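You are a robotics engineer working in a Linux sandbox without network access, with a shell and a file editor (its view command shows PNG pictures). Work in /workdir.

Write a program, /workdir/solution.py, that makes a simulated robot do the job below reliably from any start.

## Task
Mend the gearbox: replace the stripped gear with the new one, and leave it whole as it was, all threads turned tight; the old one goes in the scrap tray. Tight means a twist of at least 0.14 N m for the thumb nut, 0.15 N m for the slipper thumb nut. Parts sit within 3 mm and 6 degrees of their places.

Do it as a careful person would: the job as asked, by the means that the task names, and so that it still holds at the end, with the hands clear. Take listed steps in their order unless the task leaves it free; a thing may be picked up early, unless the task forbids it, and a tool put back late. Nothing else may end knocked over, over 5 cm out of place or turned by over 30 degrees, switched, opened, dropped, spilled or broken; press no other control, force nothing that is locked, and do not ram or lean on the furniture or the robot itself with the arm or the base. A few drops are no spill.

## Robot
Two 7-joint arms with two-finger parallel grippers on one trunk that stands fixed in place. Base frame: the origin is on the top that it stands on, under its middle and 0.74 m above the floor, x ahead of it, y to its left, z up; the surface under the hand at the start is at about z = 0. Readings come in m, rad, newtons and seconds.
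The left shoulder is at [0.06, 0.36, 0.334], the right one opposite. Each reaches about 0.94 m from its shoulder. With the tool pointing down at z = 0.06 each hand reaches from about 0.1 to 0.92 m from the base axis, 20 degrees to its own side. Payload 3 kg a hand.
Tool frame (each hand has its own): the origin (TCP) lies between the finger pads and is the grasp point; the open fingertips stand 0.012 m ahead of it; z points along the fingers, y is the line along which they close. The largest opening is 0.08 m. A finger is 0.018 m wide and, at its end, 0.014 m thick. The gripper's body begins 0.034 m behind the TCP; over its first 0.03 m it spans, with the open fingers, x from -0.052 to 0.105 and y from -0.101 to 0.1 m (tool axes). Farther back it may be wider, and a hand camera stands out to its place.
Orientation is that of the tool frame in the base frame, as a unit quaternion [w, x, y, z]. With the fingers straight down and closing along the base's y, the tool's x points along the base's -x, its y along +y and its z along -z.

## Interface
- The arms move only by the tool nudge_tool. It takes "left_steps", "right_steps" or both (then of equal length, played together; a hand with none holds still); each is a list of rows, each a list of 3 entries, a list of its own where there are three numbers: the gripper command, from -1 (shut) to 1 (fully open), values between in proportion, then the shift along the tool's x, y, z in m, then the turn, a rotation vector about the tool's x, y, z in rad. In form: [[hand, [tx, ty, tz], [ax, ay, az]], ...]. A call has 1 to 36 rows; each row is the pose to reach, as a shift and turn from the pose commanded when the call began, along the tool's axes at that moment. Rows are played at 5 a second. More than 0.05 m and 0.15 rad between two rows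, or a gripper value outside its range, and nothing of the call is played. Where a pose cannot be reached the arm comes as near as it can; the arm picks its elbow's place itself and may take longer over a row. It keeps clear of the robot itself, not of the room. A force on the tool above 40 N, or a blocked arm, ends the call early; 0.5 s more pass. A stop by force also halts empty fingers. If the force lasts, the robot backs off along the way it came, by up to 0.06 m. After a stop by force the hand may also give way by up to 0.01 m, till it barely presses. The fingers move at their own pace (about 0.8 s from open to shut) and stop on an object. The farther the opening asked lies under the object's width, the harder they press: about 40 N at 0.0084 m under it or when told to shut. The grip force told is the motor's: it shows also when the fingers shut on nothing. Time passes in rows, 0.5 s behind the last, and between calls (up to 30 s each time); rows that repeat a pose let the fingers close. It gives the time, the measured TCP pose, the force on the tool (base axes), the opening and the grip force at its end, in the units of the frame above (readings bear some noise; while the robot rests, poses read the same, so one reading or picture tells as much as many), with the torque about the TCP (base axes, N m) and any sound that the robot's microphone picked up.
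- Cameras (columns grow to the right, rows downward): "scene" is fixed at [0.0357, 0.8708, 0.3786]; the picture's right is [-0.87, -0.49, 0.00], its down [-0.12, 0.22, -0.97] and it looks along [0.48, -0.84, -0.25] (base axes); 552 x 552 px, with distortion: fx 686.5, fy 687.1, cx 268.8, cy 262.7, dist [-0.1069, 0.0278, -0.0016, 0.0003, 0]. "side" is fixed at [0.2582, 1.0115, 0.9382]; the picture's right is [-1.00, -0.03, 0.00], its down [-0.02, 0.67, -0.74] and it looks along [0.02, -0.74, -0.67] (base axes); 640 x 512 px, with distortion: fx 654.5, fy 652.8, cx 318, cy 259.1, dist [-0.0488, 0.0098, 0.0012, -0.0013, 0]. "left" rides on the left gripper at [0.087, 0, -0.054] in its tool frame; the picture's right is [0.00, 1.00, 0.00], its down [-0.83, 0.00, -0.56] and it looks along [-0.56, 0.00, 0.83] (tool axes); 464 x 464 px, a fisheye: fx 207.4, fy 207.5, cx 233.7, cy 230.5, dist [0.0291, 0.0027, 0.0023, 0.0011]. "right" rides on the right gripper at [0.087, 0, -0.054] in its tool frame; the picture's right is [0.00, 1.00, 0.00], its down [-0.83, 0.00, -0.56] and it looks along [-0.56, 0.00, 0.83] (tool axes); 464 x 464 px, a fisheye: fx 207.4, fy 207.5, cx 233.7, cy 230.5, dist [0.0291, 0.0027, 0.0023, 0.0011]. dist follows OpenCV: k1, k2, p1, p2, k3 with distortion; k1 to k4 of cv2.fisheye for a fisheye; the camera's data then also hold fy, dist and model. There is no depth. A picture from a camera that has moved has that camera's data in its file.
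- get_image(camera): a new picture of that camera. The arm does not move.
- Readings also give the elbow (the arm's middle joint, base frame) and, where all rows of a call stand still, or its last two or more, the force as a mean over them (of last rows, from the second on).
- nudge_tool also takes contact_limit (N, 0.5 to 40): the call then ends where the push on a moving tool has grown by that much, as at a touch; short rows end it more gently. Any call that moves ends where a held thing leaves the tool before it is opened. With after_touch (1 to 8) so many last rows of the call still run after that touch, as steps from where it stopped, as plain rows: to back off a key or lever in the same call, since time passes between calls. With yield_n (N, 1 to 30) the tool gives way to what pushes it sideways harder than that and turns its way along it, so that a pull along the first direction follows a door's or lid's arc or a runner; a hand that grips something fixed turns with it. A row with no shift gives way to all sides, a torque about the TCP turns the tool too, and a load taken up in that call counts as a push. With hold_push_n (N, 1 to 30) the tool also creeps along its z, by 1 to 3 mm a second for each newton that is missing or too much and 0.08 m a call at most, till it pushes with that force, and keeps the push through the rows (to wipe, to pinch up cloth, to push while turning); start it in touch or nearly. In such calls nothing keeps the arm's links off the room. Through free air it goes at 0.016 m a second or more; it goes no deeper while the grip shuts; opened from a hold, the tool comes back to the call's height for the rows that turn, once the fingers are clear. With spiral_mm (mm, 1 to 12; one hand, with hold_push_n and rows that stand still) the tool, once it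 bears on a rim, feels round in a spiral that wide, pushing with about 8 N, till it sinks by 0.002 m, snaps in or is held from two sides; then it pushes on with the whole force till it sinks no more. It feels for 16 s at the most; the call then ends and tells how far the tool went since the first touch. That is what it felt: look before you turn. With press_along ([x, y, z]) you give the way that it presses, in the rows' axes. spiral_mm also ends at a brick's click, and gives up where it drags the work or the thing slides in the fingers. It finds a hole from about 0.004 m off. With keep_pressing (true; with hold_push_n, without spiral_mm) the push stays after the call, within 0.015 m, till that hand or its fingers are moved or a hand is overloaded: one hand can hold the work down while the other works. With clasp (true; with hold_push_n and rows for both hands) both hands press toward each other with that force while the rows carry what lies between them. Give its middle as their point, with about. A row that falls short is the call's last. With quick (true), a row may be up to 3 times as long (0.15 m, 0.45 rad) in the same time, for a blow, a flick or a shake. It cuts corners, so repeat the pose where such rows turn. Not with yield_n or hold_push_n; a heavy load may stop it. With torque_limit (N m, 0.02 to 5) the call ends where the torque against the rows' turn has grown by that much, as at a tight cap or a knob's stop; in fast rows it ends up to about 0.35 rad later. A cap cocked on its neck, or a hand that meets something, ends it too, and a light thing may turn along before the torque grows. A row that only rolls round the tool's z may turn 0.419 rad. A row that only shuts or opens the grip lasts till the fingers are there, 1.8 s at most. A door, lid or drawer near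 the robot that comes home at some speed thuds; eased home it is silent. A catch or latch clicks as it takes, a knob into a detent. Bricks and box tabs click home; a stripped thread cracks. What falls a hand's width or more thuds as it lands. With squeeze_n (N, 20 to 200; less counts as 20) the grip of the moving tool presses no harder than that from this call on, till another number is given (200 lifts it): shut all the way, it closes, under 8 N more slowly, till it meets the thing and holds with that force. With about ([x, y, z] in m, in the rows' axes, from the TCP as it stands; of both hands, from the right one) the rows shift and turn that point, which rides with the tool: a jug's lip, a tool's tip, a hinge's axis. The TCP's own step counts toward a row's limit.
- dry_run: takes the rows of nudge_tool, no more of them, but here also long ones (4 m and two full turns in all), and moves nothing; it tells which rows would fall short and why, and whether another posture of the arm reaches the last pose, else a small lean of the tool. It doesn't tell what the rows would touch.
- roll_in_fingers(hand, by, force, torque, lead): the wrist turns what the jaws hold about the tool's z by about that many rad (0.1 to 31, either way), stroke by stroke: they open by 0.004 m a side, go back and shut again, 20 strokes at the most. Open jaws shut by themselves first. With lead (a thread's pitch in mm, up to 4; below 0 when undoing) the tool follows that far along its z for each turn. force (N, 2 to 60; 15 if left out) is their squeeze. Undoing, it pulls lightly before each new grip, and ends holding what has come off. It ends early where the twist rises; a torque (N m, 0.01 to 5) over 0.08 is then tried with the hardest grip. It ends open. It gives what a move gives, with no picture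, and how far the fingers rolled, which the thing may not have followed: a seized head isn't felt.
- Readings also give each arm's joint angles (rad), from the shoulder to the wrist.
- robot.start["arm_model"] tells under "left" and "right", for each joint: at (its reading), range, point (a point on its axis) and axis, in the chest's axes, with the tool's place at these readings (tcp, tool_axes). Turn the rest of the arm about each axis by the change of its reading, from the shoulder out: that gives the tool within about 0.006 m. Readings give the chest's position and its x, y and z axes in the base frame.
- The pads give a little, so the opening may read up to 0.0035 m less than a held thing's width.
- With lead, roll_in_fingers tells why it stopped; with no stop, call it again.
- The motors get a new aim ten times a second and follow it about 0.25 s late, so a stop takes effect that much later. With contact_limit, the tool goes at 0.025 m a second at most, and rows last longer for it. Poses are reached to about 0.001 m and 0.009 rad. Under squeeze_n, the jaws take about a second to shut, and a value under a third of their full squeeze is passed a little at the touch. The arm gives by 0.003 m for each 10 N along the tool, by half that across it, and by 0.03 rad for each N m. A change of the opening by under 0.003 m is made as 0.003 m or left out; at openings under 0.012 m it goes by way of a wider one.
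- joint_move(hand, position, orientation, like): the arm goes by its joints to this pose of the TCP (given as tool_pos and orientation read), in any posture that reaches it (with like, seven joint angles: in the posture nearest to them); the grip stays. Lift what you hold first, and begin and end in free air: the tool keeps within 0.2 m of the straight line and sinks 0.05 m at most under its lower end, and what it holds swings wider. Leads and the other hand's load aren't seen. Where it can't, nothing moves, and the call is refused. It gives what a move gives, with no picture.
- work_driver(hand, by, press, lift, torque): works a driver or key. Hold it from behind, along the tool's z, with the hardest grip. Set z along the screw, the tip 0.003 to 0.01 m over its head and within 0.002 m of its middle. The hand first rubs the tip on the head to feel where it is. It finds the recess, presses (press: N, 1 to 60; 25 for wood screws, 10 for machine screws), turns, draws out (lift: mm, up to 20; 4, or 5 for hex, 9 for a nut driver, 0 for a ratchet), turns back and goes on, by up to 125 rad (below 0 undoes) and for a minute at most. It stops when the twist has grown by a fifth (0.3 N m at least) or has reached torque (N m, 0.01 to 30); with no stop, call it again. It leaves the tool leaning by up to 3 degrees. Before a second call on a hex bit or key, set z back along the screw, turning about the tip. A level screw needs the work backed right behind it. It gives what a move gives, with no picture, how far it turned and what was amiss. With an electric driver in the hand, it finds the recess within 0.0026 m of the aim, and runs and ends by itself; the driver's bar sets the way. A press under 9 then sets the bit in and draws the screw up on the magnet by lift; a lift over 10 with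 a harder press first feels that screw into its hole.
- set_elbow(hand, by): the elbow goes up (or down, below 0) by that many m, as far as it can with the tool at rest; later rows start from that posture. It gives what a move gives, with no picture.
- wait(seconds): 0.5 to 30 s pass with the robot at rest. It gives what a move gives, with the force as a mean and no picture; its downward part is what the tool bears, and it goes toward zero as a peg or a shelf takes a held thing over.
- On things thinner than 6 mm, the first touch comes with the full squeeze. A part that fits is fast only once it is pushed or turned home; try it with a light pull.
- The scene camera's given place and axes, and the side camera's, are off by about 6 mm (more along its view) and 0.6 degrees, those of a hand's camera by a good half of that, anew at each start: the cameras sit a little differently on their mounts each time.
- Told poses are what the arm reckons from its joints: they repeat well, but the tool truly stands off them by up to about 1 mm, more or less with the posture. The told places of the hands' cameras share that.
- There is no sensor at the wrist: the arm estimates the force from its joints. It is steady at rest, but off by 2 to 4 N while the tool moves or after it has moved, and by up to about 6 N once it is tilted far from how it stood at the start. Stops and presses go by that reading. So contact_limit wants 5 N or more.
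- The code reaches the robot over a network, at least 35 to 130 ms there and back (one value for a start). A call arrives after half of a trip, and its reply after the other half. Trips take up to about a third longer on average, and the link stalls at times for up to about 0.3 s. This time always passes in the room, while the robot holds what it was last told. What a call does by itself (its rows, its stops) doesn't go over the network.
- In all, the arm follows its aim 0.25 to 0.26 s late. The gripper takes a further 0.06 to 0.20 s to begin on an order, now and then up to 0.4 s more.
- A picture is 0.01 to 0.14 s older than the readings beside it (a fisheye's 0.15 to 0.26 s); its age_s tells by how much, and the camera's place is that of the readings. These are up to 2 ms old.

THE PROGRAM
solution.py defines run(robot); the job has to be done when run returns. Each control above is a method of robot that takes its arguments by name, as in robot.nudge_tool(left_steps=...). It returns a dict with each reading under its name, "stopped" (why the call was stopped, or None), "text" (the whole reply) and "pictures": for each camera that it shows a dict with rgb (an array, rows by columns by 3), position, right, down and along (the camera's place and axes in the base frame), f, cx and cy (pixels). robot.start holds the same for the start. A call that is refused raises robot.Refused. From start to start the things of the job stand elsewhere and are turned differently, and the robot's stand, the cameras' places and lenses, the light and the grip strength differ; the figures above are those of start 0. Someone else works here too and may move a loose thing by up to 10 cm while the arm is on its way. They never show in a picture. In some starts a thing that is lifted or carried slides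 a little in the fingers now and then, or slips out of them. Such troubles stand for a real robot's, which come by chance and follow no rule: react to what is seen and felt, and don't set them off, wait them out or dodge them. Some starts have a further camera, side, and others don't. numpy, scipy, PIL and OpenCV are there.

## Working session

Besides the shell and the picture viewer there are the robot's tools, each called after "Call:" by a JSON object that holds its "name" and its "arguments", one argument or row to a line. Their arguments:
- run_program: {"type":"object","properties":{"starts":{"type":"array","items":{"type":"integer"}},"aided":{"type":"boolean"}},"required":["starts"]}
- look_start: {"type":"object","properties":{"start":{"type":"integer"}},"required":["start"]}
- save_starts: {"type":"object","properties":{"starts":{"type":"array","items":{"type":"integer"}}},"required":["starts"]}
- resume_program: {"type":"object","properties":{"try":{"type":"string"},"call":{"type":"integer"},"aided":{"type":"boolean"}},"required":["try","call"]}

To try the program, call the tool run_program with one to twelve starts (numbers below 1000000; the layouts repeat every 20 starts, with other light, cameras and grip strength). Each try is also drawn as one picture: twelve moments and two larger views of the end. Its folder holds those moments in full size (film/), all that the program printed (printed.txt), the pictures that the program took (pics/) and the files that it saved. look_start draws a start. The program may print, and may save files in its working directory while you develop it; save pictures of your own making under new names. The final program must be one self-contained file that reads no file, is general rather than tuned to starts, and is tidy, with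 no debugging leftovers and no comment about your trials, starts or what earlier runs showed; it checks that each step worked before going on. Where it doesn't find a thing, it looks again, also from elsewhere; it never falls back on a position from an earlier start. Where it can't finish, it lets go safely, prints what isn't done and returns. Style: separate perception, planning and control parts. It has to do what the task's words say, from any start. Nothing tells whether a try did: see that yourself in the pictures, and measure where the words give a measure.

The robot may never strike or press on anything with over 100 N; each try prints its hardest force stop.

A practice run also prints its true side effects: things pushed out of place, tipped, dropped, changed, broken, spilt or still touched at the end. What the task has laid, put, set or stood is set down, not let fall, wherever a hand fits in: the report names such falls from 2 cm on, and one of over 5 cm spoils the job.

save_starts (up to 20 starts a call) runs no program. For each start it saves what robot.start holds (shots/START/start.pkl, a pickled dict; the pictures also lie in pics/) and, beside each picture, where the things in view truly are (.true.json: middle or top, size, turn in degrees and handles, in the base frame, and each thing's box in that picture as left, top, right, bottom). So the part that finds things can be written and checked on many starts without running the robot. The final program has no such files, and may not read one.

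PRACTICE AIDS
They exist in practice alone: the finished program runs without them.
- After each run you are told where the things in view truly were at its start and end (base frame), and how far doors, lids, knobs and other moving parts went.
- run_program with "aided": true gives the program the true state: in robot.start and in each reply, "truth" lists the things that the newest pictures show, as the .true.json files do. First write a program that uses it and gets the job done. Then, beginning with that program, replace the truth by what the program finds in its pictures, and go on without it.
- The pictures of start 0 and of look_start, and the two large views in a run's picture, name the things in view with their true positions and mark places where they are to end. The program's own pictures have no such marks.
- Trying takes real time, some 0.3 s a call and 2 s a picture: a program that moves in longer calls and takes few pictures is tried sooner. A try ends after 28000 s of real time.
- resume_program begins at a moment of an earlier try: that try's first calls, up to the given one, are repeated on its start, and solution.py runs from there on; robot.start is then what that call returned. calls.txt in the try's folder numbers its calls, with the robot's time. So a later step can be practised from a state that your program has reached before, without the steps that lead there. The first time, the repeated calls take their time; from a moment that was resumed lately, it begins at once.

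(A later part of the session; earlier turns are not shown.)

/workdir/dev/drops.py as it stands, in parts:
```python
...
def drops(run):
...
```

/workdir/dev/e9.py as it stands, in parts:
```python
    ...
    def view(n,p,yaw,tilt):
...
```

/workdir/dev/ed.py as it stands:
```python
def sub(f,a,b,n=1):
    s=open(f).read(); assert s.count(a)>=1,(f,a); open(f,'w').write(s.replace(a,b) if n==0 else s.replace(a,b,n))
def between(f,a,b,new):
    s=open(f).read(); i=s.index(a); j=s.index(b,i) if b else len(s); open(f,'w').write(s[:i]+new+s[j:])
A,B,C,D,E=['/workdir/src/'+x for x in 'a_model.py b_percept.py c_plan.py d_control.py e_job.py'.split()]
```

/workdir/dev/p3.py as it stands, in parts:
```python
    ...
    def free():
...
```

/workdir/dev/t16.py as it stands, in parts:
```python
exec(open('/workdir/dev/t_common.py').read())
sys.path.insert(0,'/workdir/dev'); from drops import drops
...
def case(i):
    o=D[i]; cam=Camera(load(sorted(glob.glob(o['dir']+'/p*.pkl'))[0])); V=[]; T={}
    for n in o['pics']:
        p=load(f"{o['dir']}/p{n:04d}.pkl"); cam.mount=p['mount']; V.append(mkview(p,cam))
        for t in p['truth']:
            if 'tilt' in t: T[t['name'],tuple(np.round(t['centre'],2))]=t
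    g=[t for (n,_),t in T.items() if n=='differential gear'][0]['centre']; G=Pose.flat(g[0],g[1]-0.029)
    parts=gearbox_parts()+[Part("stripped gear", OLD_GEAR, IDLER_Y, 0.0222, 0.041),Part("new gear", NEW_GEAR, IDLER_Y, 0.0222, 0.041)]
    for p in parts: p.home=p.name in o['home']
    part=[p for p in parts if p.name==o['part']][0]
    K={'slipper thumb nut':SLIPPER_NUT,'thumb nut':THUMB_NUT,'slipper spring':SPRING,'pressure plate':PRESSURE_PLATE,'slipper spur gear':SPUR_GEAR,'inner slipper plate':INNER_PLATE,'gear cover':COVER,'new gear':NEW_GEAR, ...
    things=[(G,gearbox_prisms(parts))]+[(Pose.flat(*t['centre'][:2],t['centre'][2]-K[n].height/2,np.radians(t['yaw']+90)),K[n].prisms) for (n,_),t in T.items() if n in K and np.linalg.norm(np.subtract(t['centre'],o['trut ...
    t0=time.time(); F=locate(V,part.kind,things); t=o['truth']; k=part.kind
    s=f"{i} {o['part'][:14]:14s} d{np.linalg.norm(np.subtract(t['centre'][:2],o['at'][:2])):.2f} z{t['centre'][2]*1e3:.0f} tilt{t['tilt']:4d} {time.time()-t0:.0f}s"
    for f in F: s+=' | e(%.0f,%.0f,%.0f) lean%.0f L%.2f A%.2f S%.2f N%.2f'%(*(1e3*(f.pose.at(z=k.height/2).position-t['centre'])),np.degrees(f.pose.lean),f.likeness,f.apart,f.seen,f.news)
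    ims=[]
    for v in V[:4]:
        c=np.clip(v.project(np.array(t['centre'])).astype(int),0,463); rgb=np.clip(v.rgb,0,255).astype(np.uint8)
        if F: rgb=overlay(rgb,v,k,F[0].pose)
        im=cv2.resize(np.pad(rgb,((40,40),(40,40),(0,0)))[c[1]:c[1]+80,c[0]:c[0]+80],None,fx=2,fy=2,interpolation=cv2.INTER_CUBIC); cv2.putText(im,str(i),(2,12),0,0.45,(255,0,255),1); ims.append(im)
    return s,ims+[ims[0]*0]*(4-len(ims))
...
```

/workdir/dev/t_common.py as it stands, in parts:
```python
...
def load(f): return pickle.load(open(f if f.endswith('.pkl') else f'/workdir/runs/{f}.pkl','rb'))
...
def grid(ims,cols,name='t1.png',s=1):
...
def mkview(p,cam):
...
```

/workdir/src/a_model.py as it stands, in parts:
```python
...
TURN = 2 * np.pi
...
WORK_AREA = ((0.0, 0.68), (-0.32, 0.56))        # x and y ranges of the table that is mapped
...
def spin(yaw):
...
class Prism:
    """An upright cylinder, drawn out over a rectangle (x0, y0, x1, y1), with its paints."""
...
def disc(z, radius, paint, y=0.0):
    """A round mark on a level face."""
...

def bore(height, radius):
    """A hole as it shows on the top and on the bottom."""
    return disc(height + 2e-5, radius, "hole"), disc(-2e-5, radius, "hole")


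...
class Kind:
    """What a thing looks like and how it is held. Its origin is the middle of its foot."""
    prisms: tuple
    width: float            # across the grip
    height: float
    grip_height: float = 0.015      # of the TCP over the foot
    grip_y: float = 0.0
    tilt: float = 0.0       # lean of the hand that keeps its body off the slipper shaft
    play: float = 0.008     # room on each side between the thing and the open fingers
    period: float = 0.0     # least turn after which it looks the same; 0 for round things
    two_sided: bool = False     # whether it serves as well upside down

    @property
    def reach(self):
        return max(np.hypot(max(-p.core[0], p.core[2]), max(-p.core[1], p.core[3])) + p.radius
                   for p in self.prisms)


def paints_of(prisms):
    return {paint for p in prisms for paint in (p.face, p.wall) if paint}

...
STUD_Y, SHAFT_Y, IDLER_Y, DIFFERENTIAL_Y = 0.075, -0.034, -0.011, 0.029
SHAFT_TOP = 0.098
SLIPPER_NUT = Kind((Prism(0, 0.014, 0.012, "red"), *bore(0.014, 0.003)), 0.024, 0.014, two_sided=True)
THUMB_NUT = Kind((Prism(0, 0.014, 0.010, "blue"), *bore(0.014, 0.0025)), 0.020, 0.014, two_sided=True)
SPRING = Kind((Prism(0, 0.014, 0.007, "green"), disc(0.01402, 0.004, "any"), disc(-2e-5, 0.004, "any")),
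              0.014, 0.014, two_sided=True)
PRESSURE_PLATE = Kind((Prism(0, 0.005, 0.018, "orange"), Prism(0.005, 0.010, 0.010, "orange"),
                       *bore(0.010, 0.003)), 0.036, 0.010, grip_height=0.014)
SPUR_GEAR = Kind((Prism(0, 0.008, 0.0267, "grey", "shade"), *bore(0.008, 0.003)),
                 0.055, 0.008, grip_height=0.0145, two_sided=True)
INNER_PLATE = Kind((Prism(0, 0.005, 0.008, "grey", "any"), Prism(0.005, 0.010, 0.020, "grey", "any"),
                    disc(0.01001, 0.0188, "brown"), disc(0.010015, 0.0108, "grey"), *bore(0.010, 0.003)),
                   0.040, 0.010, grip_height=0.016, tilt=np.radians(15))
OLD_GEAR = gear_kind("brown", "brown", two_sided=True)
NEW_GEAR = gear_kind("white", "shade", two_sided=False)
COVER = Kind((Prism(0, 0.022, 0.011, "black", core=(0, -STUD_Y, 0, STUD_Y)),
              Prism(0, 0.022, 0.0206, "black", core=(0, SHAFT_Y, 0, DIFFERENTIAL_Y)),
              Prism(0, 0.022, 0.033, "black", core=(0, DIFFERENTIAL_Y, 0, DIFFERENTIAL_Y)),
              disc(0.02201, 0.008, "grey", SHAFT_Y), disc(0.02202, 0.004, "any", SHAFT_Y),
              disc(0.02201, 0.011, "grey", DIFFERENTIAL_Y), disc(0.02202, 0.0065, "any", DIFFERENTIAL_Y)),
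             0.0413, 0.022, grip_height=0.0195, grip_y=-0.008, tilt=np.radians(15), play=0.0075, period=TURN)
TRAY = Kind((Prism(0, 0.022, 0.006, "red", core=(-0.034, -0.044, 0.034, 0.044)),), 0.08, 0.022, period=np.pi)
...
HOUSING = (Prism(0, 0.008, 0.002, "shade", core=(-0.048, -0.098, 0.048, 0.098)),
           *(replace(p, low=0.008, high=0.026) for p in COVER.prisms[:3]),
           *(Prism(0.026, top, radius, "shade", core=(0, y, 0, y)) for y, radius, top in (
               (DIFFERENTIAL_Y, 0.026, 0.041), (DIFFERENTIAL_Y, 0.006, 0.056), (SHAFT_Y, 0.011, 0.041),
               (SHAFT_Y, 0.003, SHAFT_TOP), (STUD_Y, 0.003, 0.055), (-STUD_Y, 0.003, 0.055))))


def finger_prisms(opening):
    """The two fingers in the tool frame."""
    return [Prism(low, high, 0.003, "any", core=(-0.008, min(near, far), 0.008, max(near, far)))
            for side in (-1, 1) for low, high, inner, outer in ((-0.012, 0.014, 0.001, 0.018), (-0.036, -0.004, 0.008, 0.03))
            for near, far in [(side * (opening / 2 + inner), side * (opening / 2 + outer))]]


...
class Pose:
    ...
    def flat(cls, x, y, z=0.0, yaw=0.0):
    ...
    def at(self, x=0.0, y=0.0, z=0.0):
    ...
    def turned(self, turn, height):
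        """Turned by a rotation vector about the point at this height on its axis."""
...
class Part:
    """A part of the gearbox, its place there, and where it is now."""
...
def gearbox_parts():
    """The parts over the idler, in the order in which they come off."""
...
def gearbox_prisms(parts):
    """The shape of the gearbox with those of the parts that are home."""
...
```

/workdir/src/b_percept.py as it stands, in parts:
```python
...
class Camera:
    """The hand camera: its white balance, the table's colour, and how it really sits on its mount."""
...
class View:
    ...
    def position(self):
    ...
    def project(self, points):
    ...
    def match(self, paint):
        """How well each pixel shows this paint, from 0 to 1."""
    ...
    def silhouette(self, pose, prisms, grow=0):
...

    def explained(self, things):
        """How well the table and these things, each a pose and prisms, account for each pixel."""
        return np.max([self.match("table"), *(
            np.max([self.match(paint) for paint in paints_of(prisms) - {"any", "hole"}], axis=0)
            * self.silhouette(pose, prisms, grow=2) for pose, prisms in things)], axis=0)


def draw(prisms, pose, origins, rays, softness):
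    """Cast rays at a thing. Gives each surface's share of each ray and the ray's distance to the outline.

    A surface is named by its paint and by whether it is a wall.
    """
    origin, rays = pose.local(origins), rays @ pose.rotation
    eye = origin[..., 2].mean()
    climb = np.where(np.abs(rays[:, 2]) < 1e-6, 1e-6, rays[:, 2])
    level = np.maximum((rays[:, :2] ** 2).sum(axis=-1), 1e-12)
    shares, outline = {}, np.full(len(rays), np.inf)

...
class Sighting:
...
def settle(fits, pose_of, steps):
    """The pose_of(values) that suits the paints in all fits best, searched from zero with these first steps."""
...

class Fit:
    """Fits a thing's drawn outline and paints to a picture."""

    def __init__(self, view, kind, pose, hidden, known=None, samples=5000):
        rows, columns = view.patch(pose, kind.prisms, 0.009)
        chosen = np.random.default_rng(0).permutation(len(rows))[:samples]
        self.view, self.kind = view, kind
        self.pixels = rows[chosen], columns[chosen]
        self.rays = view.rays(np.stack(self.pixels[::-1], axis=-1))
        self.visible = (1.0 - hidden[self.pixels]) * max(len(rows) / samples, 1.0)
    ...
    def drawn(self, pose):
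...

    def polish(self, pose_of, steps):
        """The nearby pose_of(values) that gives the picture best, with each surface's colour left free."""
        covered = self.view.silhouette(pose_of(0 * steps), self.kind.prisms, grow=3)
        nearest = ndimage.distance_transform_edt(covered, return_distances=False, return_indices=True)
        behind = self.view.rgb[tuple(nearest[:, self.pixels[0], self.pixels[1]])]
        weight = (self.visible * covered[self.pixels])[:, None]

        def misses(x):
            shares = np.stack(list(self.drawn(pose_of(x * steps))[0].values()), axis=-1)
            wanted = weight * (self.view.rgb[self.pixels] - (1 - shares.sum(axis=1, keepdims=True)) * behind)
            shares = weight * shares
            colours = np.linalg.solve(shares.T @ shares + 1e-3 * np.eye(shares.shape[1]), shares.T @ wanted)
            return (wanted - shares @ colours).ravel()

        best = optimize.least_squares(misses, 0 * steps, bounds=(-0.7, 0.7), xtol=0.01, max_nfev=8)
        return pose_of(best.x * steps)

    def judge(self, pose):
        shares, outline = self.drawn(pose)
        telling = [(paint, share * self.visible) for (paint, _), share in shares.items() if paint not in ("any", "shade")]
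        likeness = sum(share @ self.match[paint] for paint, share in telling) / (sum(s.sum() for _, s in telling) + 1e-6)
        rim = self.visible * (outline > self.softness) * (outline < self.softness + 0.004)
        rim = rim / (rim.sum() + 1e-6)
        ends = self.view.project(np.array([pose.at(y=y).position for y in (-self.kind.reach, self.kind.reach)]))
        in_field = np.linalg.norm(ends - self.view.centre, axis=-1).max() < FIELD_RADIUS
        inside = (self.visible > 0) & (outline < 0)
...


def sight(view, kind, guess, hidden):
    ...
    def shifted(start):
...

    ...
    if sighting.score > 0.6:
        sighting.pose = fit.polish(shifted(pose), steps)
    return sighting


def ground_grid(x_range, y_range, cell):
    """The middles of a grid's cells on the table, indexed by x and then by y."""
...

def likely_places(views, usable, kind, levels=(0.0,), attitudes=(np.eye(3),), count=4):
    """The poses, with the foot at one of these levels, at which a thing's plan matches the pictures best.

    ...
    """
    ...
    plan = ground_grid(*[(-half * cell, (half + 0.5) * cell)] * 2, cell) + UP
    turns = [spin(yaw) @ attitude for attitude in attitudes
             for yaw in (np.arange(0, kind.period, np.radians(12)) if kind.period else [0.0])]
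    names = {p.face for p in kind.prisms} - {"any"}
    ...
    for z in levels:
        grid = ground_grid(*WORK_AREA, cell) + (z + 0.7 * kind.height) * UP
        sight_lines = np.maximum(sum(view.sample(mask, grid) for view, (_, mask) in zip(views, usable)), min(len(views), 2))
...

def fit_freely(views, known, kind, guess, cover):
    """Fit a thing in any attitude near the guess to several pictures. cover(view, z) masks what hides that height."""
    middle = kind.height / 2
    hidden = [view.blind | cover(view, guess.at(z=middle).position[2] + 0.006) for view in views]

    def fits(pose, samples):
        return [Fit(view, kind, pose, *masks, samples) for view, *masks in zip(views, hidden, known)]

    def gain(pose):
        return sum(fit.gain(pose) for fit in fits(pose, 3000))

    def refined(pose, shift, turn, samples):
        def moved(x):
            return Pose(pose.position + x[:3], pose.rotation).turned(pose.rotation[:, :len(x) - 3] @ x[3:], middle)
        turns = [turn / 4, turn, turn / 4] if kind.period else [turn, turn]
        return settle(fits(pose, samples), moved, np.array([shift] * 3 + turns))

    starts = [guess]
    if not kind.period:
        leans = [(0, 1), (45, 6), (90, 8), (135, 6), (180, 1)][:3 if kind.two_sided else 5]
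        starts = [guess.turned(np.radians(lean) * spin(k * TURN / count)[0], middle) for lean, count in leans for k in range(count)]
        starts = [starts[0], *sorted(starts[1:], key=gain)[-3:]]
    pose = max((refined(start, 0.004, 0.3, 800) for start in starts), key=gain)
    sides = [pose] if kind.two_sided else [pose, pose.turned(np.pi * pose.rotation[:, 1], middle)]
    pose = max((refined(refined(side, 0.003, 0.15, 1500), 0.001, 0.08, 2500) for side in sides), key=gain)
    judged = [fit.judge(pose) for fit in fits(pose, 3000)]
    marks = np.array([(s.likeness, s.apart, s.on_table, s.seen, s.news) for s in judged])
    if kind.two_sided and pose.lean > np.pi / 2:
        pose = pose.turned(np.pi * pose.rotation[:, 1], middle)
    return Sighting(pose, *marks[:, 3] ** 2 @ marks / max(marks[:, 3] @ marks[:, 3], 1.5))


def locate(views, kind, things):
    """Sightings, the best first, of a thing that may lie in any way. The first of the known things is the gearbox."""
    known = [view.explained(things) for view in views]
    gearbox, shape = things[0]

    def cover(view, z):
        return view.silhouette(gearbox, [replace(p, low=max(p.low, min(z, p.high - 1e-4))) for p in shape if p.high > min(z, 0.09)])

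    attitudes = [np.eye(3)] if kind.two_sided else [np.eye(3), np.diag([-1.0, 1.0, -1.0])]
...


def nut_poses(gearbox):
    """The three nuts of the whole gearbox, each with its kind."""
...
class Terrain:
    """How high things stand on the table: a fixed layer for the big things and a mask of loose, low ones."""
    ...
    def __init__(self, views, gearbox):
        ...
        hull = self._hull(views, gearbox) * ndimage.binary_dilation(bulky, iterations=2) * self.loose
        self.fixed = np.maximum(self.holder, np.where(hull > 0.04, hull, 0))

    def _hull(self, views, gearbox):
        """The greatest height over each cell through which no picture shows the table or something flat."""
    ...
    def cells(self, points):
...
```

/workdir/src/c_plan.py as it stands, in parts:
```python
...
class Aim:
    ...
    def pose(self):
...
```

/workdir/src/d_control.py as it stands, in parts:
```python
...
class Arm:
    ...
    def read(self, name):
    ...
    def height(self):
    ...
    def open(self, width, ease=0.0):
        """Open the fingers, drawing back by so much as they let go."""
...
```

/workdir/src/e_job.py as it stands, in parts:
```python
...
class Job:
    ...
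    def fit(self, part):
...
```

```bash
cd /workdir && cat > /tmp/e3.py <<'EOF'
import sys; sys.path.insert(0,'/workdir/dev')
from ed import *
sub(A,'''               (SHAFT_Y, 0.003, SHAFT_TOP), (STUD_Y, 0.003, 0.055), (-STUD_Y, 0.003, 0.055))))
''','''               (SHAFT_Y, 0.003, SHAFT_TOP), (STUD_Y, 0.003, 0.055), (-STUD_Y, 0.003, 0.055))))

# The room that the whole gearbox takes up.
ENVELOPE = (HOUSING[0],
            *(Prism(0.008, 0.048, p.radius + 0.002, "any", core=p.core) for p in COVER.prisms[:3]),
            Prism(0.048, 0.066, 0.028, "any", core=(0, SHAFT_Y, 0, SHAFT_Y)),
            Prism(0.066, 0.104, 0.013, "any", core=(0, SHAFT_Y, 0, SHAFT_Y)),
            Prism(0.048, 0.062, 0.011, "any", core=(0, -STUD_Y, 0, STUD_Y)))
''')
sub(B,'HOLDER','ENVELOPE',0); sub(E,'HOLDER','ENVELOPE',0)
EOF
python3 /tmp/e3.py; cat dev/drops.py; python3 dev/drops.py 022 | cut -c1-150
```

```text
import glob,sys
def drops(run):
    out=[]
    for d in sorted(glob.glob(f'/workdir/runs/{run}_start*')):
        for l in open(d+'/log.txt'):
            if l.startswith('DROP'): o=eval(l[5:]); o['dir']=d; out.append(o)
    return out
if __name__=='__main__':
    for i,o in enumerate(drops(sys.argv[1])):
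        t=o['truth']; print(i,o['dir'][-7:],o['part'][:22],o['how'],o['at'][:2],len(o['pics']),t and (t['centre'],t['tilt']))
0 _start0 slipper thumb nut near [0.275, 0.143] 4 ([0.165, -0.343, 0.012], 90)
1 _start0 slipper spring near [0.318, 0.138] 4 ([0.374, 0.162, 0.007], 90)
2 _start0 pressure plate near [0.324, 0.093] 4 ([0.436, 0.249, 0.005], 180)
3 _start0 spur gear near [0.263, 0.135] 4 ([0.248, 0.134, 0.009], 11)
4 _start0 inner slipper plate near [0.276, 0.155] 4 ([0.274, 0.175, 0.027], 75)
5 _start0 thumb nut by the diffe near [0.33, 0.293] 4 ([0.344, 0.28, 0.01], 90)
6 _start0 thumb nut by the slipp near [0.316, 0.038] 4 ([0.328, 0.041, 0.007], 0)
7 _start0 new gear plate [0.254, 0.118] 4 ([0.251, 0.117, 0.023], 10)
8 start11 slipper thumb nut near [0.33, 0.164] 4 ([0.329, 0.165, 0.055], 0)
9 start11 slipper spring near [0.329, 0.198] 4 ([0.329, 0.198, 0.055], 0)
10 start11 pressure plate near [0.335, 0.158] 4 ([0.477, 0.217, 0.005], 0)
11 start11 spur gear near [0.323, 0.119] 4 ([0.461, 0.07, 0.004], 0)
12 start11 inner slipper plate near [0.263, 0.141] 4 ([0.251, 0.138, 0.006], 9)
13 start11 thumb nut by the diffe near [0.355, 0.26] 4 ([0.372, 0.263, 0.007], 0)
14 start11 thumb nut by the slipp near [0.285, 0.065] 4 ([0.284, 0.065, 0.015], 0)
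15 start11 gear cover near [0.274, 0.064] 4 ([0.212, 0.041, 0.011], 0)
16 start11 stripped gear near [0.355, 0.138] 4 ([0.423, 0.174, 0.009], 0)
17 start11 new gear plate [0.271, 0.197] 4 ([0.103, 0.191, 0.009], 180)
18 start11 pressure plate plate [0.253, 0.128] 4 ([0.242, 0.113, 0.011], 19)
19 start11 thumb nut by the diffe plate [0.254, 0.181] 4 ([0.278, 0.046, 0.01], 90)
20 start11 stripped gear plate [0.263, 0.155] 4 ([0.254, 0.152, 0.021], 7)
21 _start3 slipper thumb nut near [0.299, 0.07] 4 ([0.343, 0.076, 0.02], 90)
22 _start3 slipper spring near [0.377, 0.125] 4 ([0.376, 0.125, 0.007], 0)
23 _start3 pressure plate near [0.278, 0.144] 4 ([0.208, 0.164, 0.005], 180)
24 _start3 spur gear near [0.264, 0.166] 4 ([0.233, 0.132, 0.009], 11)
25 _start3 inner slipper plate near [0.351, 0.117] 4 ([0.361, 0.121, 0.013], 3)
26 _start3 thumb nut by the diffe near [0.293, 0.187] 4 ([0.292, 0.186, 0.055], 0)
27 _start3 thumb nut by the slipp near [0.344, 0.08] 4 ([0.333, 0.097, 0.018], 90)
28 _start3 stripped gear near [0.268, 0.1] 4 ([0.268, 0.101, 0.017], 0)
29 _start7 slipper thumb nut near [0.371, 0.214] 4 ([0.371, 0.215, 0.007], 0)
30 _start7 slipper spring near [0.292, 0.224] 4 ([0.291, 0.224, 0.055], 0)
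31 _start7 pressure plate near [0.291, 0.182] 4 ([0.107, 0.254, 0.005], 180)
32 _start7 spur gear near [0.318, 0.157] 4 ([0.395, 0.141, 0.004], 180)
33 _start7 inner slipper plate near [0.318, 0.16] 4 ([0.494, 0.148, 0.02], 90)
34 _start7 thumb nut by the diffe near [0.314, 0.297] 4 ([0.362, 0.403, 0.01], 90)
35 _start7 thumb nut by the slipp near [0.285, 0.126] 4 ([0.301, 0.112, 0.015], 0)
36 _start7 stripped gear near [0.3, 0.191] 4 ([0.271, 0.174, 0.017], 0)
37 _start7 new gear toss [0.42, 0.03] 4 ([0.489, 0.092, 0.014], 90)
38 _start7 slipper thumb nut plate [0.268, 0.165] 4 ([0.244, 0.14, 0.007], 180)
```

```bash
cd /workdir && cat > dev/t_drop.py <<'EOF'
exec(open('/workdir/dev/t_common.py').read())
sys.path.insert(0,'/workdir/dev'); from drops import drops
from multiprocessing import Pool
K={'slipper thumb nut':SLIPPER_NUT,'thumb nut':THUMB_NUT,'slipper spring':SPRING,'pressure plate':PRESSURE_PLATE,'slipper spur gear':SPUR_GEAR,'inner slipper plate':INNER_PLATE,'gear cover':COVER,'new gear':NEW_GEAR,'stripped gear':OLD_GEAR,'scrap tray':TRAY}
def setup(o):
    cam=Camera(load(sorted(glob.glob(o['dir']+'/p*.pkl'))[0])); V=[]; T={}
    for n in o['pics']:
        p=load(f"{o['dir']}/p{n:04d}.pkl"); cam.mount=p['mount']; V.append(mkview(p,cam))
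        for t in p['truth']:
            if 'tilt' in t: T[t['name'],tuple(np.round(t['centre'],2))]=t
    g=[t for (n,_),t in T.items() if n=='differential gear'][0]['centre']; G=Pose.flat(g[0],g[1]-0.029)
    parts=gearbox_parts()+[Part("stripped gear", OLD_GEAR, IDLER_Y, 0.0222, 0.041),Part("new gear", NEW_GEAR, IDLER_Y, 0.0222, 0.041)]
    for p in parts: p.home=p.name in o['home']
    part=[p for p in parts if p.name==o['part']][0]
    athome=lambda t:any(p.home and np.linalg.norm(G.at(y=p.station,z=p.seat+p.kind.height/2).position-t['centre'])<0.005 for p in parts)
    things=[(G,gearbox_prisms(parts))]+[(Pose.flat(*t['centre'][:2],t['centre'][2]-K[n].height/2,np.radians(t['yaw']+90)),K[n].prisms) for (n,_),t in T.items() if n in K and not athome(t) and np.linalg.norm(np.subtract(t['centre'],o['truth']['centre']))>0.004]
    return V,part.kind,things
def crops(V,c3,kind=None,pose=None,label='',r=32,s=3):
    ims=[]
    for v in V[:4]:
        c=np.clip(v.project(np.array(c3)).astype(int),0,463); rgb=np.clip(v.rgb,0,255).astype(np.uint8)
        im=cv2.resize(np.pad(rgb,((r,r),(r,r),(0,0)))[c[1]:c[1]+2*r,c[0]:c[0]+2*r],None,fx=s,fy=s,interpolation=cv2.INTER_CUBIC)
        if pose is not None:
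            for p in kind.prisms:
                if p.high>p.low or p.face=='hole':
                    for z in {p.low,p.high}:
                        for y in {p.core[1],p.core[3]}:
                            q=(v.project(np.array([pose.at(p.radius*np.cos(a),y+p.radius*np.sin(a),z).position for a in np.arange(16)*TURN/16]))-c+r+0.5)*s-0.5
                            for u in q: cv2.circle(im,tuple(np.round(u).astype(int).tolist()),1,(0,255,255) if z>kind.height/2 else (255,255,0),-1)
        cv2.putText(im,label,(2,12),0,0.45,(255,0,255),1); ims.append(im)
    return ims+[ims[0]*0]*(4-len(ims))
EOF
cat > /tmp/c.py <<'EOF'
exec(open('/workdir/dev/t_drop.py').read())
D=drops('022'); ims=[]
for i in map(int,sys.argv[1:]):
    V,k,th=setup(D[i]); ims+=crops(V,D[i]['truth']['centre'],label=f"{i} t{D[i]['truth']['tilt']}",r=28,s=3)
grid(ims,8)
EOF
python3 /tmp/c.py 6 5 9 1 22 36 2 10 18 4 12 25 33 7
```

```text
(no output)
```

View /workdir/t1.png

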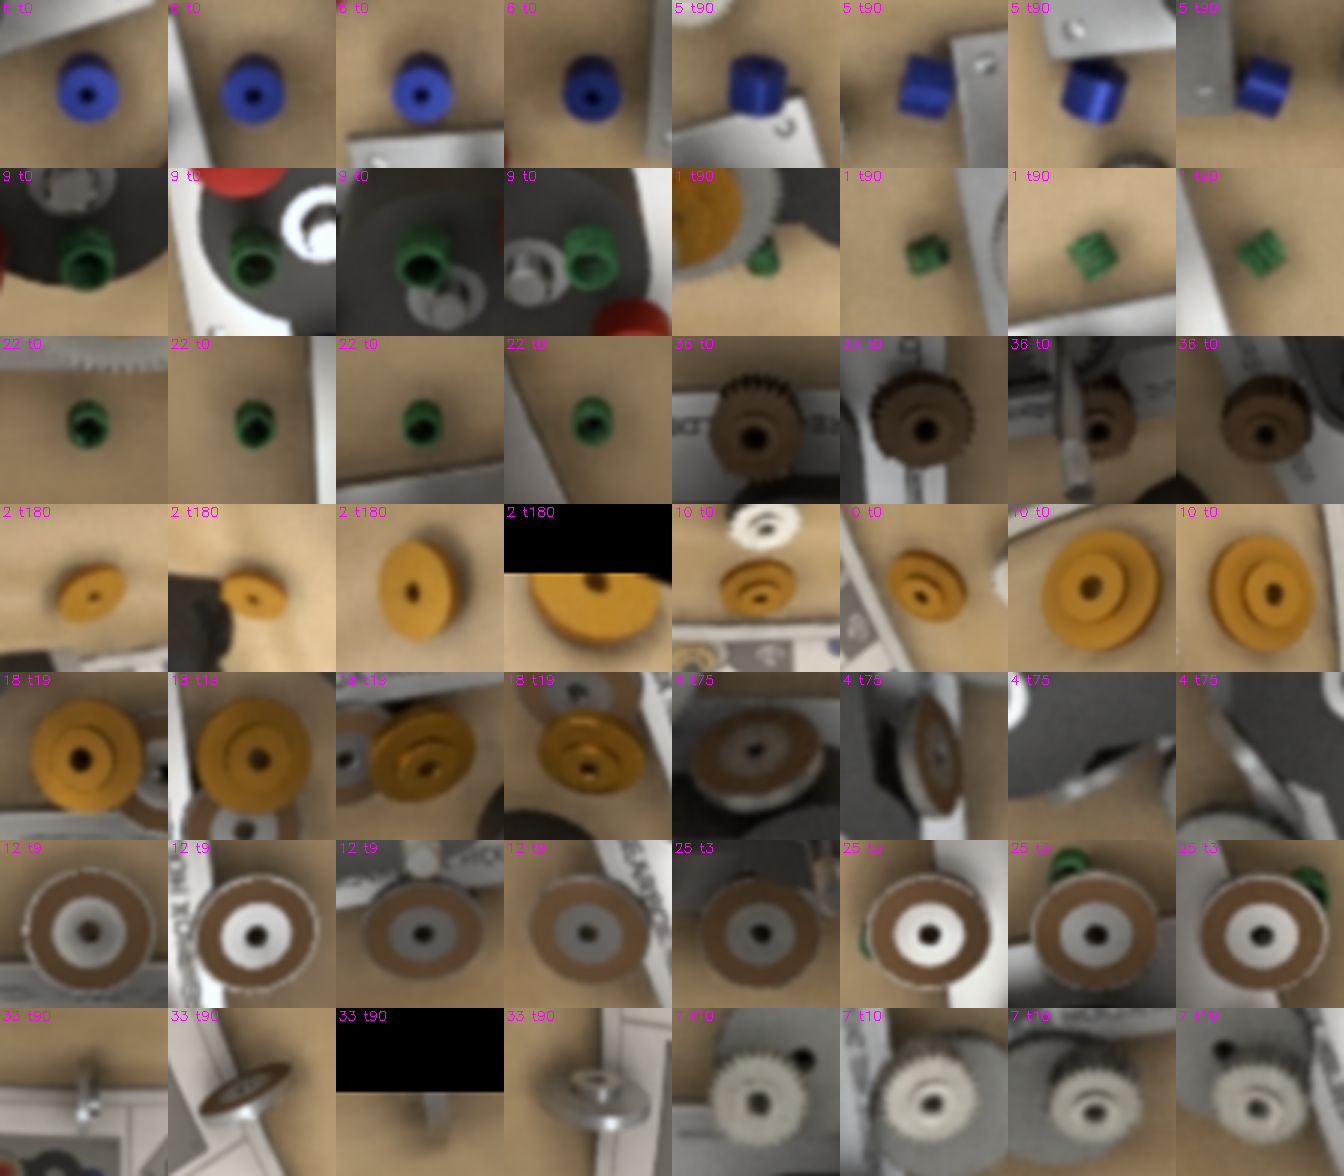

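```bash
cd /workdir && cat > /tmp/e4.py <<'EOF'
import sys; sys.path.insert(0,'/workdir/dev')
from ed import *
between(B,'    def polish(self, pose_of, steps):','    def judge(self, pose):','''    def misses(self, poses):
        """A function for how far a pose near these fails to give the picture, with each surface's colour left free."""
        covered = np.any([self.view.silhouette(pose, self.kind.prisms, grow=3) for pose in poses], axis=0)
        nearest = ndimage.distance_transform_edt(covered, return_distances=False, return_indices=True)
        behind = self.view.rgb[tuple(nearest[:, self.pixels[0], self.pixels[1]])]
        weight = (self.visible * covered[self.pixels])[:, None]

        def misses(pose):
            shares = np.stack(list(self.drawn(pose)[0].values()), axis=-1)
            wanted = weight * (self.view.rgb[self.pixels] - (1 - shares.sum(axis=1, keepdims=True)) * behind)
            shares = weight * shares
            colours = np.linalg.solve(shares.T @ shares + 1e-3 * np.eye(shares.shape[1]), shares.T @ wanted)
            return (wanted - shares @ colours).ravel()
        return misses

''')
sub(B,'''class Fit:
''','''def polish(misses, pose_of, steps, rounds=8):
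    """The pose_of(values), less than a step from zero, with the least misses, and the sum of their squares."""
    best = optimize.least_squares(lambda x: np.concatenate([miss(pose_of(x * steps)) for miss in misses]), 0 * steps,
                                  bounds=(-0.7, 0.7), xtol=0.01, max_nfev=rounds)
    return pose_of(best.x * steps), best.cost


class Fit:
''')
sub(B,"fit.polish(shifted(pose), steps)","polish([fit.misses([pose])], shifted(pose), steps)[0]")
sub(A,'disc(0.01402, 0.004, "any"), disc(-2e-5, 0.004, "any")','*bore(0.014, 0.0042, "any")')
sub(A,'''def bore(height, radius):''','''def bore(height, radius, paint="hole"):''')
sub(A,'''disc(height + 2e-5, radius, "hole"), disc(-2e-5, radius, "hole")''','''disc(height + 2e-5, radius, paint), disc(-2e-5, radius, paint)''')
between(B,'def fit_freely(','def locate(','''def fit_freely(views, known, kind, guess, cover):
    """Fit a thing in any attitude near the guess to several pictures. cover(view, z) masks what hides that height."""
    middle = kind.height / 2
    hidden = [view.blind | cover(view, guess.at(z=middle).position[2] + 0.006) for view in views]

    def fits(pose, samples):
        return [Fit(view, kind, pose, *masks, samples) for view, *masks in zip(views, hidden, known)]

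    def gain(pose):
        return sum(fit.gain(pose) for fit in fits(pose, 3000))

    def moves(pose, shift, turn):
        def moved(x):
            return Pose(pose.position + x[:3], pose.rotation).turned(pose.rotation[:, :len(x) - 3] @ x[3:], middle)
        return moved, np.array([shift] * 3 + ([turn / 4, turn, turn / 4] if kind.period else [turn, turn]))

    def flipped(pose):
        return pose.turned(np.pi * pose.rotation[:, 1], middle)

    starts = [guess]
    if not kind.period:
        leans = [(45, 6), (90, 8), (135, 6), (180, 1)][:2 if kind.two_sided else 4]
        starts += sorted((guess.turned(np.radians(lean) * spin(k * TURN / count)[0], middle)
                          for lean, count in leans for k in range(count)), key=gain)[-3:]
    pose = max((settle(fits(start, 800), *moves(start, 0.004, 0.3)) for start in starts), key=gain)
    pose = settle(fits(pose, 1500), *moves(pose, 0.002, 0.15))
    marks = np.array([(s.likeness, s.apart, s.on_table, s.seen, s.news) for s in (fit.judge(pose) for fit in fits(pose, 3000))])
    sighting = Sighting(pose, *marks[:, 3] ** 2 @ marks / max(marks[:, 3] @ marks[:, 3], 1.5))
    if sighting.score > 0.5:
        rivals = [pose, Pose(pose.at(z=middle).position, spin(pose.yaw)).at(z=-middle)]
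        rivals += [] if kind.two_sided else [flipped(rival) for rival in rivals]
        misses = [fit.misses(rivals) for fit in fits(pose, 4000)]
        R = [polish(misses, *moves(rival, 0.006, 0.4), rounds=15) for rival in rivals]
        sighting.R = R
        sighting.pose = min(R, key=lambda r: r[1])[0]
    if kind.two_sided and sighting.pose.lean > np.pi / 2:
        sighting.pose = flipped(sighting.pose)
    return sighting


''')
EOF
python3 /tmp/e4.py; cat > dev/t17.py <<'EOF'
exec(open('/workdir/dev/t_drop.py').read())
D=drops(sys.argv[1])
def case(i):
    o=D[i]; V,k,things=setup(o); t=o['truth']; known=[v.explained(things) for v in V]; gearbox,shape=things[0]
    cover=lambda view,z: view.silhouette(gearbox, [replace(p, low=max(p.low, min(z, p.high - 1e-4))) for p in shape if p.high > min(z, 0.09)])
    g=Pose(np.array(t['centre'])+[0.002,-0.001,0.003],spin(np.radians(t['yaw']+90))).at(z=-k.height/2); t0=time.time()
    f=fit_freely(V,known,k,g,cover)
    s=f"{i} {o['part'][:12]:12s} tilt{t['tilt']:4d} {time.time()-t0:.0f}s"+' e(%.0f,%.0f,%.0f) lean%.0f L%.2f A%.2f S%.2f N%.2f'%(*(1e3*(f.pose.at(z=k.height/2).position-t['centre'])),np.degrees(f.pose.lean),f.likeness,f.apart,f.seen,f.news)
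    if hasattr(f,'R'): m=min(c for _,c in f.R); s+=' | '+' '.join('%.0f:%.2f'%(np.degrees(p.lean),c/m) for p,c in f.R)
    return s,crops(V,t['centre'],k,f.pose,str(i),28,3)
idx=[int(x) for x in sys.argv[2:]] or [i for i,o in enumerate(D) if o['truth']]
with Pool(2) as P: R=P.map(case,idx,1)
for s,_ in R: print(s)
grid([im for _,ims in R[:12] for im in ims],8)
EOF
time python3 dev/t17.py 022
```

```text
0 slipper thum tilt  90 1s e(2,-1,3) lean0 L0.00 A0.00 S0.00 N0.00
1 slipper spri tilt  90 5s e(-0,0,-2) lean84 L0.77 A1.00 S0.96 N0.92 | 96:1.00 6:1.03
2 pressure pla tilt 180 10s e(1,-0,-0) lean175 L0.92 A1.00 S0.89 N1.00 | 5:2.06 5:2.06 175:1.00 175:1.00
3 spur gear    tilt  11 9s e(1,-0,0) lean12 L0.99 A1.00 S0.99 N0.70 | 12:1.00 12:1.00
4 inner slippe tilt  75 4s e(40,22,-3) lean135 L0.00 A0.00 S0.00 N0.00
5 thumb nut by tilt  90 4s e(-0,1,-2) lean12 L0.85 A1.00 S1.00 N0.96 | 88:1.06 12:1.00
6 thumb nut by tilt   0 3s e(0,0,0) lean1 L0.88 A1.00 S1.00 N0.99 | 88:3.42 1:1.00
7 new gear     tilt  10 10s e(0,-0,-0) lean8 L0.97 A1.00 S1.00 N0.07 | 94:3.07 8:1.00 81:2.72 176:1.20
8 slipper thum tilt   0 6s e(1,0,0) lean2 L0.89 A1.00 S0.96 N0.97 | 2:1.00 2:1.00
9 slipper spri tilt   0 4s e(0,1,-0) lean7 L0.94 A1.00 S1.00 N0.89 | 87:1.10 7:1.00
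10 pressure pla tilt   0 12s e(0,-1,0) lean3 L0.94 A1.00 S1.00 N1.00 | 177:1.70 3:1.00 3:1.00 177:1.70
11 spur gear    tilt   0 8s e(0,-1,1) lean2 L0.98 A0.90 S1.00 N0.99 | 2:1.00 2:1.00
12 inner slippe tilt   9 16s e(0,1,1) lean8 L0.72 A0.98 S1.00 N0.49 | 8:1.00 8:1.00 171:4.67 172:4.68
13 thumb nut by tilt   0 4s e(-0,-0,0) lean2 L0.87 A1.00 S1.00 N0.95 | 86:3.62 2:1.00
14 thumb nut by tilt   0 6s e(1,-1,-1) lean5 L0.89 A0.99 S1.00 N0.96 | 95:3.22 5:1.00
15 gear cover   tilt   0 14s e(1,0,1) lean1 L0.77 A1.00 S1.00 N0.97 | 1:1.00 1:1.00 180:9.91 180:9.91
16 stripped gea tilt   0 6s e(1,-1,-1) lean3 L0.84 A0.98 S1.00 N0.88 | 3:1.00 3:1.00
17 new gear     tilt 180 9s e(0,1,-0) lean176 L0.93 A1.00 S1.00 N0.99 | 176:1.00 3:1.30 3:1.30 176:1.00
18 pressure pla tilt  19 12s e(3,1,-6) lean169 L0.94 A1.00 S1.00 N0.99 | 169:1.00 10:1.12 10:1.12 169:1.00
19 thumb nut by tilt  90 5s e(0,-0,0) lean86 L0.82 A0.99 S1.00 N1.00 | 86:1.00 13:1.11
20 stripped gea tilt   7 5s e(1,1,-0) lean7 L0.89 A0.99 S1.00 N0.26 | 84:3.69 7:1.00
21 slipper thum tilt  90 5s e(0,-1,-0) lean90 L0.90 A0.99 S0.98 N0.95 | 90:1.00 16:1.18
22 slipper spri tilt   0 4s e(-0,0,-2) lean1 L0.79 A1.00 S1.00 N0.93 | 81:2.90 1:1.00
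23 pressure pla tilt 180 11s e(0,0,0) lean179 L0.95 A1.00 S1.00 N1.00 | 179:1.00 2:2.33 3:2.33 178:1.00
24 spur gear    tilt  11 7s e(-0,-1,1) lean11 L0.98 A1.00 S1.00 N0.97 | 11:1.00 11:1.00
25 inner slippe tilt   3 16s e(-1,-0,1) lean3 L0.74 A1.00 S0.99 N0.35 | 3:1.00 3:1.00 174:6.91 174:6.91
26 thumb nut by tilt   0 4s e(1,-0,0) lean2 L0.97 A1.00 S1.00 N0.03 | 81:6.81 2:1.00
27 thumb nut by tilt  90 5s e(-0,-0,-1) lean17 L0.91 A0.98 S0.96 N0.95 | 92:1.06 17:1.00
28 stripped gea tilt   0 5s e(0,-0,-1) lean1 L0.88 A1.00 S1.00 N0.63 | 1:1.00 1:1.00
29 slipper thum tilt   0 5s e(0,-0,0) lean5 L0.90 A1.00 S1.00 N0.99 | 5:1.00 5:1.00
30 slipper spri tilt   0 5s e(2,1,-1) lean8 L0.93 A1.00 S1.00 N0.90 | 105:1.44 8:1.00
31 pressure pla tilt 180 8s e(1,-1,-0) lean177 L0.93 A1.00 S1.00 N1.00 | 177:1.00 11:1.31 11:1.31 177:1.00
32 spur gear    tilt 180 6s e(2,0,1) lean1 L0.99 A1.00 S1.00 N1.00 | 1:1.00 1:1.00
33 inner slippe tilt  90 7s e(3,13,26) lean130 L0.95 A0.26 S0.97 N1.00
34 thumb nut by tilt  90 5s e(1,1,0) lean87 L0.82 A1.00 S1.00 N1.00 | 87:1.00 17:1.38
35 thumb nut by tilt   0 3s e(2,0,-0) lean1 L0.86 A1.00 S0.96 N0.97 | 1:1.00 1:1.00
36 stripped gea tilt   0 6s e(2,-1,-2) lean2 L0.91 A0.96 S0.96 N0.61 | 105:2.66 2:1.00
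37 new gear     tilt  90 5s e(5,-8,23) lean92 L0.73 A0.36 S1.00 N0.81
38 slipper thum tilt 180 4s e(1,-0,-1) lean2 L0.91 A1.00 S1.00 N1.00 | 2:1.00 2:1.00
real	2m53.613s
user	5m31.215s
sys	0m3.604s
```

```bash
cd /workdir && cat > /tmp/e5.py <<'EOF'
import sys; sys.path.insert(0,'/workdir/dev')
from ed import *
between(B,'    def explained(self, things):','\n\ndef draw(','''    def explained(self, things):
        """How well the table and these things, each a pose and prisms, account for each pixel."""
        return np.max([self.match("table"), *(
            self.match(paint) * self.silhouette(pose, [p for p in prisms if paint in paints_of([p])], grow=2)
            for pose, prisms in things for paint in paints_of(p for p in prisms if p.high > p.low) - {"any"})], axis=0)
''')
sub(B,'''levels=(0.0,), attitudes=(np.eye(3),), count=4):''','''levels=(0.0,), attitude=np.eye(3), area=WORK_AREA, count=4):''')
sub(B,'''    turns = [spin(yaw) @ attitude for attitude in attitudes
             for yaw in (np.arange(0, kind.period, np.radians(12)) if kind.period else [0.0])]''','''    turns = [spin(yaw) @ attitude for yaw in (np.arange(0, kind.period, np.radians(12)) if kind.period else [0.0])]''')
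sub(B,'grid = ground_grid(*WORK_AREA, cell) + (z + 0.7','grid = ground_grid(*area, cell) + (z + 0.7')
sub(B,'''        R = [polish(misses, *moves(rival, 0.006, 0.4), rounds=15) for rival in rivals]
        sighting.R = R
        sighting.pose = min(R, key=lambda r: r[1])[0]
''','''        R = [polish(misses, *moves(rival, 0.009, 0.5), rounds=15) for rival in rivals]
        sighting.R = R
        sighting.pose = min(R, key=lambda r: r[1] * (1 + 0.08 * (abs(r[0].rotation[2, 2]) > 0.7)))[0]
''')
between(B,'def locate(','def nut_poses','''def locate(views, kind, things, area):
    """Sightings, the best first, of a thing that may lie in any way. The first of the known things is the gearbox."""
    known = [view.explained(things) for view in views]
    gearbox, shape = things[0]

    def cover(view, z):
        return view.silhouette(gearbox, [replace(p, low=max(p.low, min(z, p.high - 1e-4))) for p in shape if p.high > min(z, 0.09)])

    attitudes = [np.eye(3)] if kind.two_sided else [np.eye(3), np.diag([-1.0, 1.0, -1.0])]
    usable = [(1 - explained, ~view.blind) for view, explained in zip(views, known)]
    guesses = [guess for attitude in attitudes
               for guess in likely_places(views, usable, kind, (0.0, 0.009, 0.02, 0.034, 0.048, 0.062), attitude, area, count=2)]
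    return sorted((fit_freely(views, known, kind, guess, cover) for guess in guesses), key=lambda s: -s.score)


''')
EOF
python3 /tmp/e5.py; cat > dev/t16.py <<'EOF'
exec(open('/workdir/dev/t_drop.py').read())
D=drops(sys.argv[1])
def case(i):
    o=D[i]; V,k,things=setup(o); t=o['truth']; t0=time.time()
    F=locate(V,k,things,[(c-0.16,c+0.16) for c in o['at'][:2]])
    s=f"{i} {o['part'][:10]:10s} d{np.abs(np.subtract(t['centre'][:2],o['at'][:2])).max():.2f} t{t['tilt']:<3d} {time.time()-t0:.0f}s"
    for f in F[:3]: s+=' | e(%.0f,%.0f,%.0f) l%.0f L%.2f A%.2f S%.2f N%.2f'%(*(1e3*(f.pose.at(z=k.height/2).position-t['centre'])),np.degrees(f.pose.lean),f.likeness,f.apart,f.seen,f.news)
    return s,crops(V,t['centre'],k,F[0].pose if F else None,str(i),28,3)
idx=[int(x) for x in sys.argv[2:]] or [i for i,o in enumerate(D) if o['truth']]
with Pool(2) as P: R=P.map(case,idx,1)
for s,_ in R: print(s)
grid([im for _,ims in R[:12] for im in ims],8)
EOF
time python3 dev/t16.py 022 4 7 12 18 20 25 26 33 37 17 15 3 5 27 9
```

```text
4 inner slip d0.02 t75  15s | e(-168,104,21) l118 L0.97 A0.07 S0.95 N1.00 | e(-166,104,22) l118 L0.97 A0.05 S0.94 N1.00
7 new gear   d0.00 t10  20s | e(-178,155,-1) l18 L0.91 A0.51 S0.94 N0.98 | e(-179,155,-3) l161 L0.83 A0.31 S0.81 N0.90 | e(197,63,31) l110 L0.92 A0.20 S0.91 N0.97
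12 inner slip d0.01 t9   28s | e(0,1,1) l8 L0.72 A0.98 S1.00 N0.58 | e(-171,140,25) l117 L0.95 A0.41 S0.99 N0.99 | e(176,-61,69) l87 L0.86 A0.37 S0.97 N0.94
18 pressure p d0.01 t19  32s | e(3,1,-6) l169 L0.94 A1.00 S1.00 N0.99 | e(3,1,-6) l169 L0.94 A1.00 S1.00 N0.99 | e(209,80,-7) l79 L0.01 A0.98 S1.00 N0.02
20 stripped g d0.01 t7   8s | e(0,-0,-1) l6 L0.88 A0.92 S1.00 N0.70
25 inner slip d0.01 t3   29s | e(-1,-0,1) l3 L0.75 A1.00 S0.99 N0.49 | e(136,-104,9) l112 L0.90 A0.34 S0.95 N0.99 | e(135,46,30) l138 L0.97 A0.12 S1.00 N1.00
26 thumb nut  d0.00 t0   5s | e(0,-0,0) l1 L0.94 A1.00 S1.00 N0.99
33 inner slip d0.18 t90  14s | e(-6,17,35) l127 L0.92 A0.26 S0.95 N1.00 | e(-24,54,52) l96 L0.79 A0.12 S0.77 N0.87
37 new gear   d0.07 t90  21s | e(30,65,27) l71 L0.85 A0.35 S0.83 N0.92 | e(31,66,28) l66 L0.85 A0.33 S0.84 N0.93 | e(31,48,58) l72 L0.68 A0.26 S0.69 N0.73
17 new gear   d0.17 t180 26s | e(0,1,-0) l176 L0.93 A1.00 S1.00 N0.99 | e(0,1,-0) l176 L0.93 A1.00 S1.00 N0.99 | e(13,118,18) l152 L0.95 A0.18 S0.99 N1.00
15 gear cover d0.06 t0   59s | e(0,0,0) l1 L0.76 A1.00 S1.00 N0.97 | e(1,0,0) l1 L0.74 A1.00 S1.00 N0.97 | e(242,7,63) l34 L0.68 A0.24 S0.69 N0.73
3 spur gear  d0.02 t11  16s | e(1,-0,1) l12 L0.99 A1.00 S0.99 N0.70 | e(-185,153,15) l51 L0.97 A0.55 S0.89 N0.99
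5 thumb nut  d0.01 t90  6s | e(-0,0,-0) l88 L0.85 A1.00 S1.00 N0.99
27 thumb nut  d0.02 t90  6s | e(-0,-0,-1) l89 L0.91 A0.98 S0.96 N0.96
9 slipper sp d0.00 t0   10s | e(1,-1,2) l81 L0.94 A1.00 S1.00 N0.88 | e(-68,177,10) l73 L0.97 A0.43 S0.97 N1.00
real	2m34.385s
user	4m56.283s
sys	0m1.212s
```

```bash
cd /workdir && cat > /tmp/e6.py <<'EOF'
import sys; sys.path.insert(0,'/workdir/dev')
from ed import *
sub(A,'''    @property
    def reach(self):''','''    @property
    def waist(self):
        """The height of the middle of its widest part."""
        widest = max(self.prisms, key=lambda p: p.radius)
        return (widest.low + widest.high) / 2

    @property
    def reach(self):''')
sub(B,'''    middle = kind.height / 2
    hidden = [view''','''    middle = kind.waist
    hidden = [view''')
sub(B,'''    def explained(self, things):
        """How well the table and these things, each a pose and prisms, account for each pixel."""
        return np.max([self.match("table"), *(''','''    def explained(self, things, terrain):
        """How well the table, its lasting clutter and these things, each a pose and prisms, account for each pixel."""
        rays = self.rays(np.moveaxis(np.indices(self.in_field.shape)[::-1], 0, -1))
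        ground = self.position + rays * self.position[2] / np.maximum(-rays[..., 2:], 0.05)
        clutter = terrain.clutter[terrain.cells(ground)] * np.maximum(self.match("shade"), self.match("grey"))
        return np.max([self.match("table"), clutter, *(''')
sub(B,'def locate(views, kind, things, area):','def locate(views, kind, things, terrain, area):')
sub(B,'view.explained(things)','view.explained(things, terrain)')
sub(B,'''        self.fixed = np.maximum(self.holder, np.where(hull > 0.04, hull, 0))
''','''        self.fixed = np.maximum(self.holder, np.where(hull > 0.04, hull, 0))
        self.clutter = ndimage.binary_dilation(ndimage.binary_opening(bulky, np.ones((12, 12))))
''')
EOF
python3 /tmp/e6.py; cat >> dev/t_drop.py <<'EOF'
def terrain_of(o,G):
    fs=sorted(glob.glob(o['dir']+'/p*.pkl'))[:9]; P=[load(f) for f in fs]; cam=Camera(P[0]); cam.mount=P[-1]['mount']
    return Terrain([mkview(p,cam) for p in P[:8]],G)
EOF
sed -i 's/locate(V,k,things,/locate(V,k,things,terrain_of(o,things[0][0]),/' dev/t16.py;  time python3 dev/t16.py 022 4 7 12 18 33 37 2 10 31 17
```

```text
4 inner slip d0.02 t75  6s
7 new gear   d0.00 t10  15s | e(-241,-80,-14) l26 L0.89 A0.72 S0.89 N0.91 | e(-160,-89,41) l56 L0.00 A0.59 S0.67 N0.55
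12 inner slip d0.01 t9   37s | e(0,1,1) l8 L0.72 A0.98 S1.00 N0.58 | e(0,1,1) l8 L0.72 A0.98 S1.00 N0.58
18 pressure p d0.01 t19  43s | e(2,1,-6) l167 L0.94 A1.00 S1.00 N0.99 | e(2,1,-6) l166 L0.94 A1.00 S1.00 N0.99 | e(255,127,-64) l56 L0.01 A0.96 S1.00 N0.02
33 inner slip d0.18 t90  9s
37 new gear   d0.07 t90  51s | e(-3,-0,5) l19 L0.89 A0.96 S1.00 N0.59 | e(-3,-0,6) l19 L0.78 A0.95 S1.00 N0.60 | e(-146,84,56) l156 L0.70 A0.91 S0.97 N0.17
2 pressure p d0.16 t180 68s | e(1,0,-1) l176 L0.92 A1.00 S0.89 N1.00 | e(1,0,-1) l176 L0.92 A1.00 S0.89 N1.00 | e(1,0,-1) l176 L0.92 A1.00 S0.89 N1.00
10 pressure p d0.14 t0   30s | e(0,-1,1) l2 L0.94 A1.00 S1.00 N1.00 | e(0,-1,1) l2 L0.94 A1.00 S1.00 N1.00
31 pressure p d0.18 t180 47s | e(1,-1,-1) l178 L0.92 A1.00 S1.00 N1.00 | e(1,-1,-1) l178 L0.92 A1.00 S1.00 N1.00 | e(0,-1,-1) l177 L0.86 A0.97 S1.00 N0.95
17 new gear   d0.17 t180 46s | e(-0,1,-0) l175 L0.93 A1.00 S1.00 N0.99 | e(-0,1,-0) l175 L0.93 A1.00 S1.00 N0.99 | e(104,-103,51) l12 L0.44 A0.77 S1.00 N0.45
real	3m4.729s
user	5m55.723s
sys	0m1.644s
```

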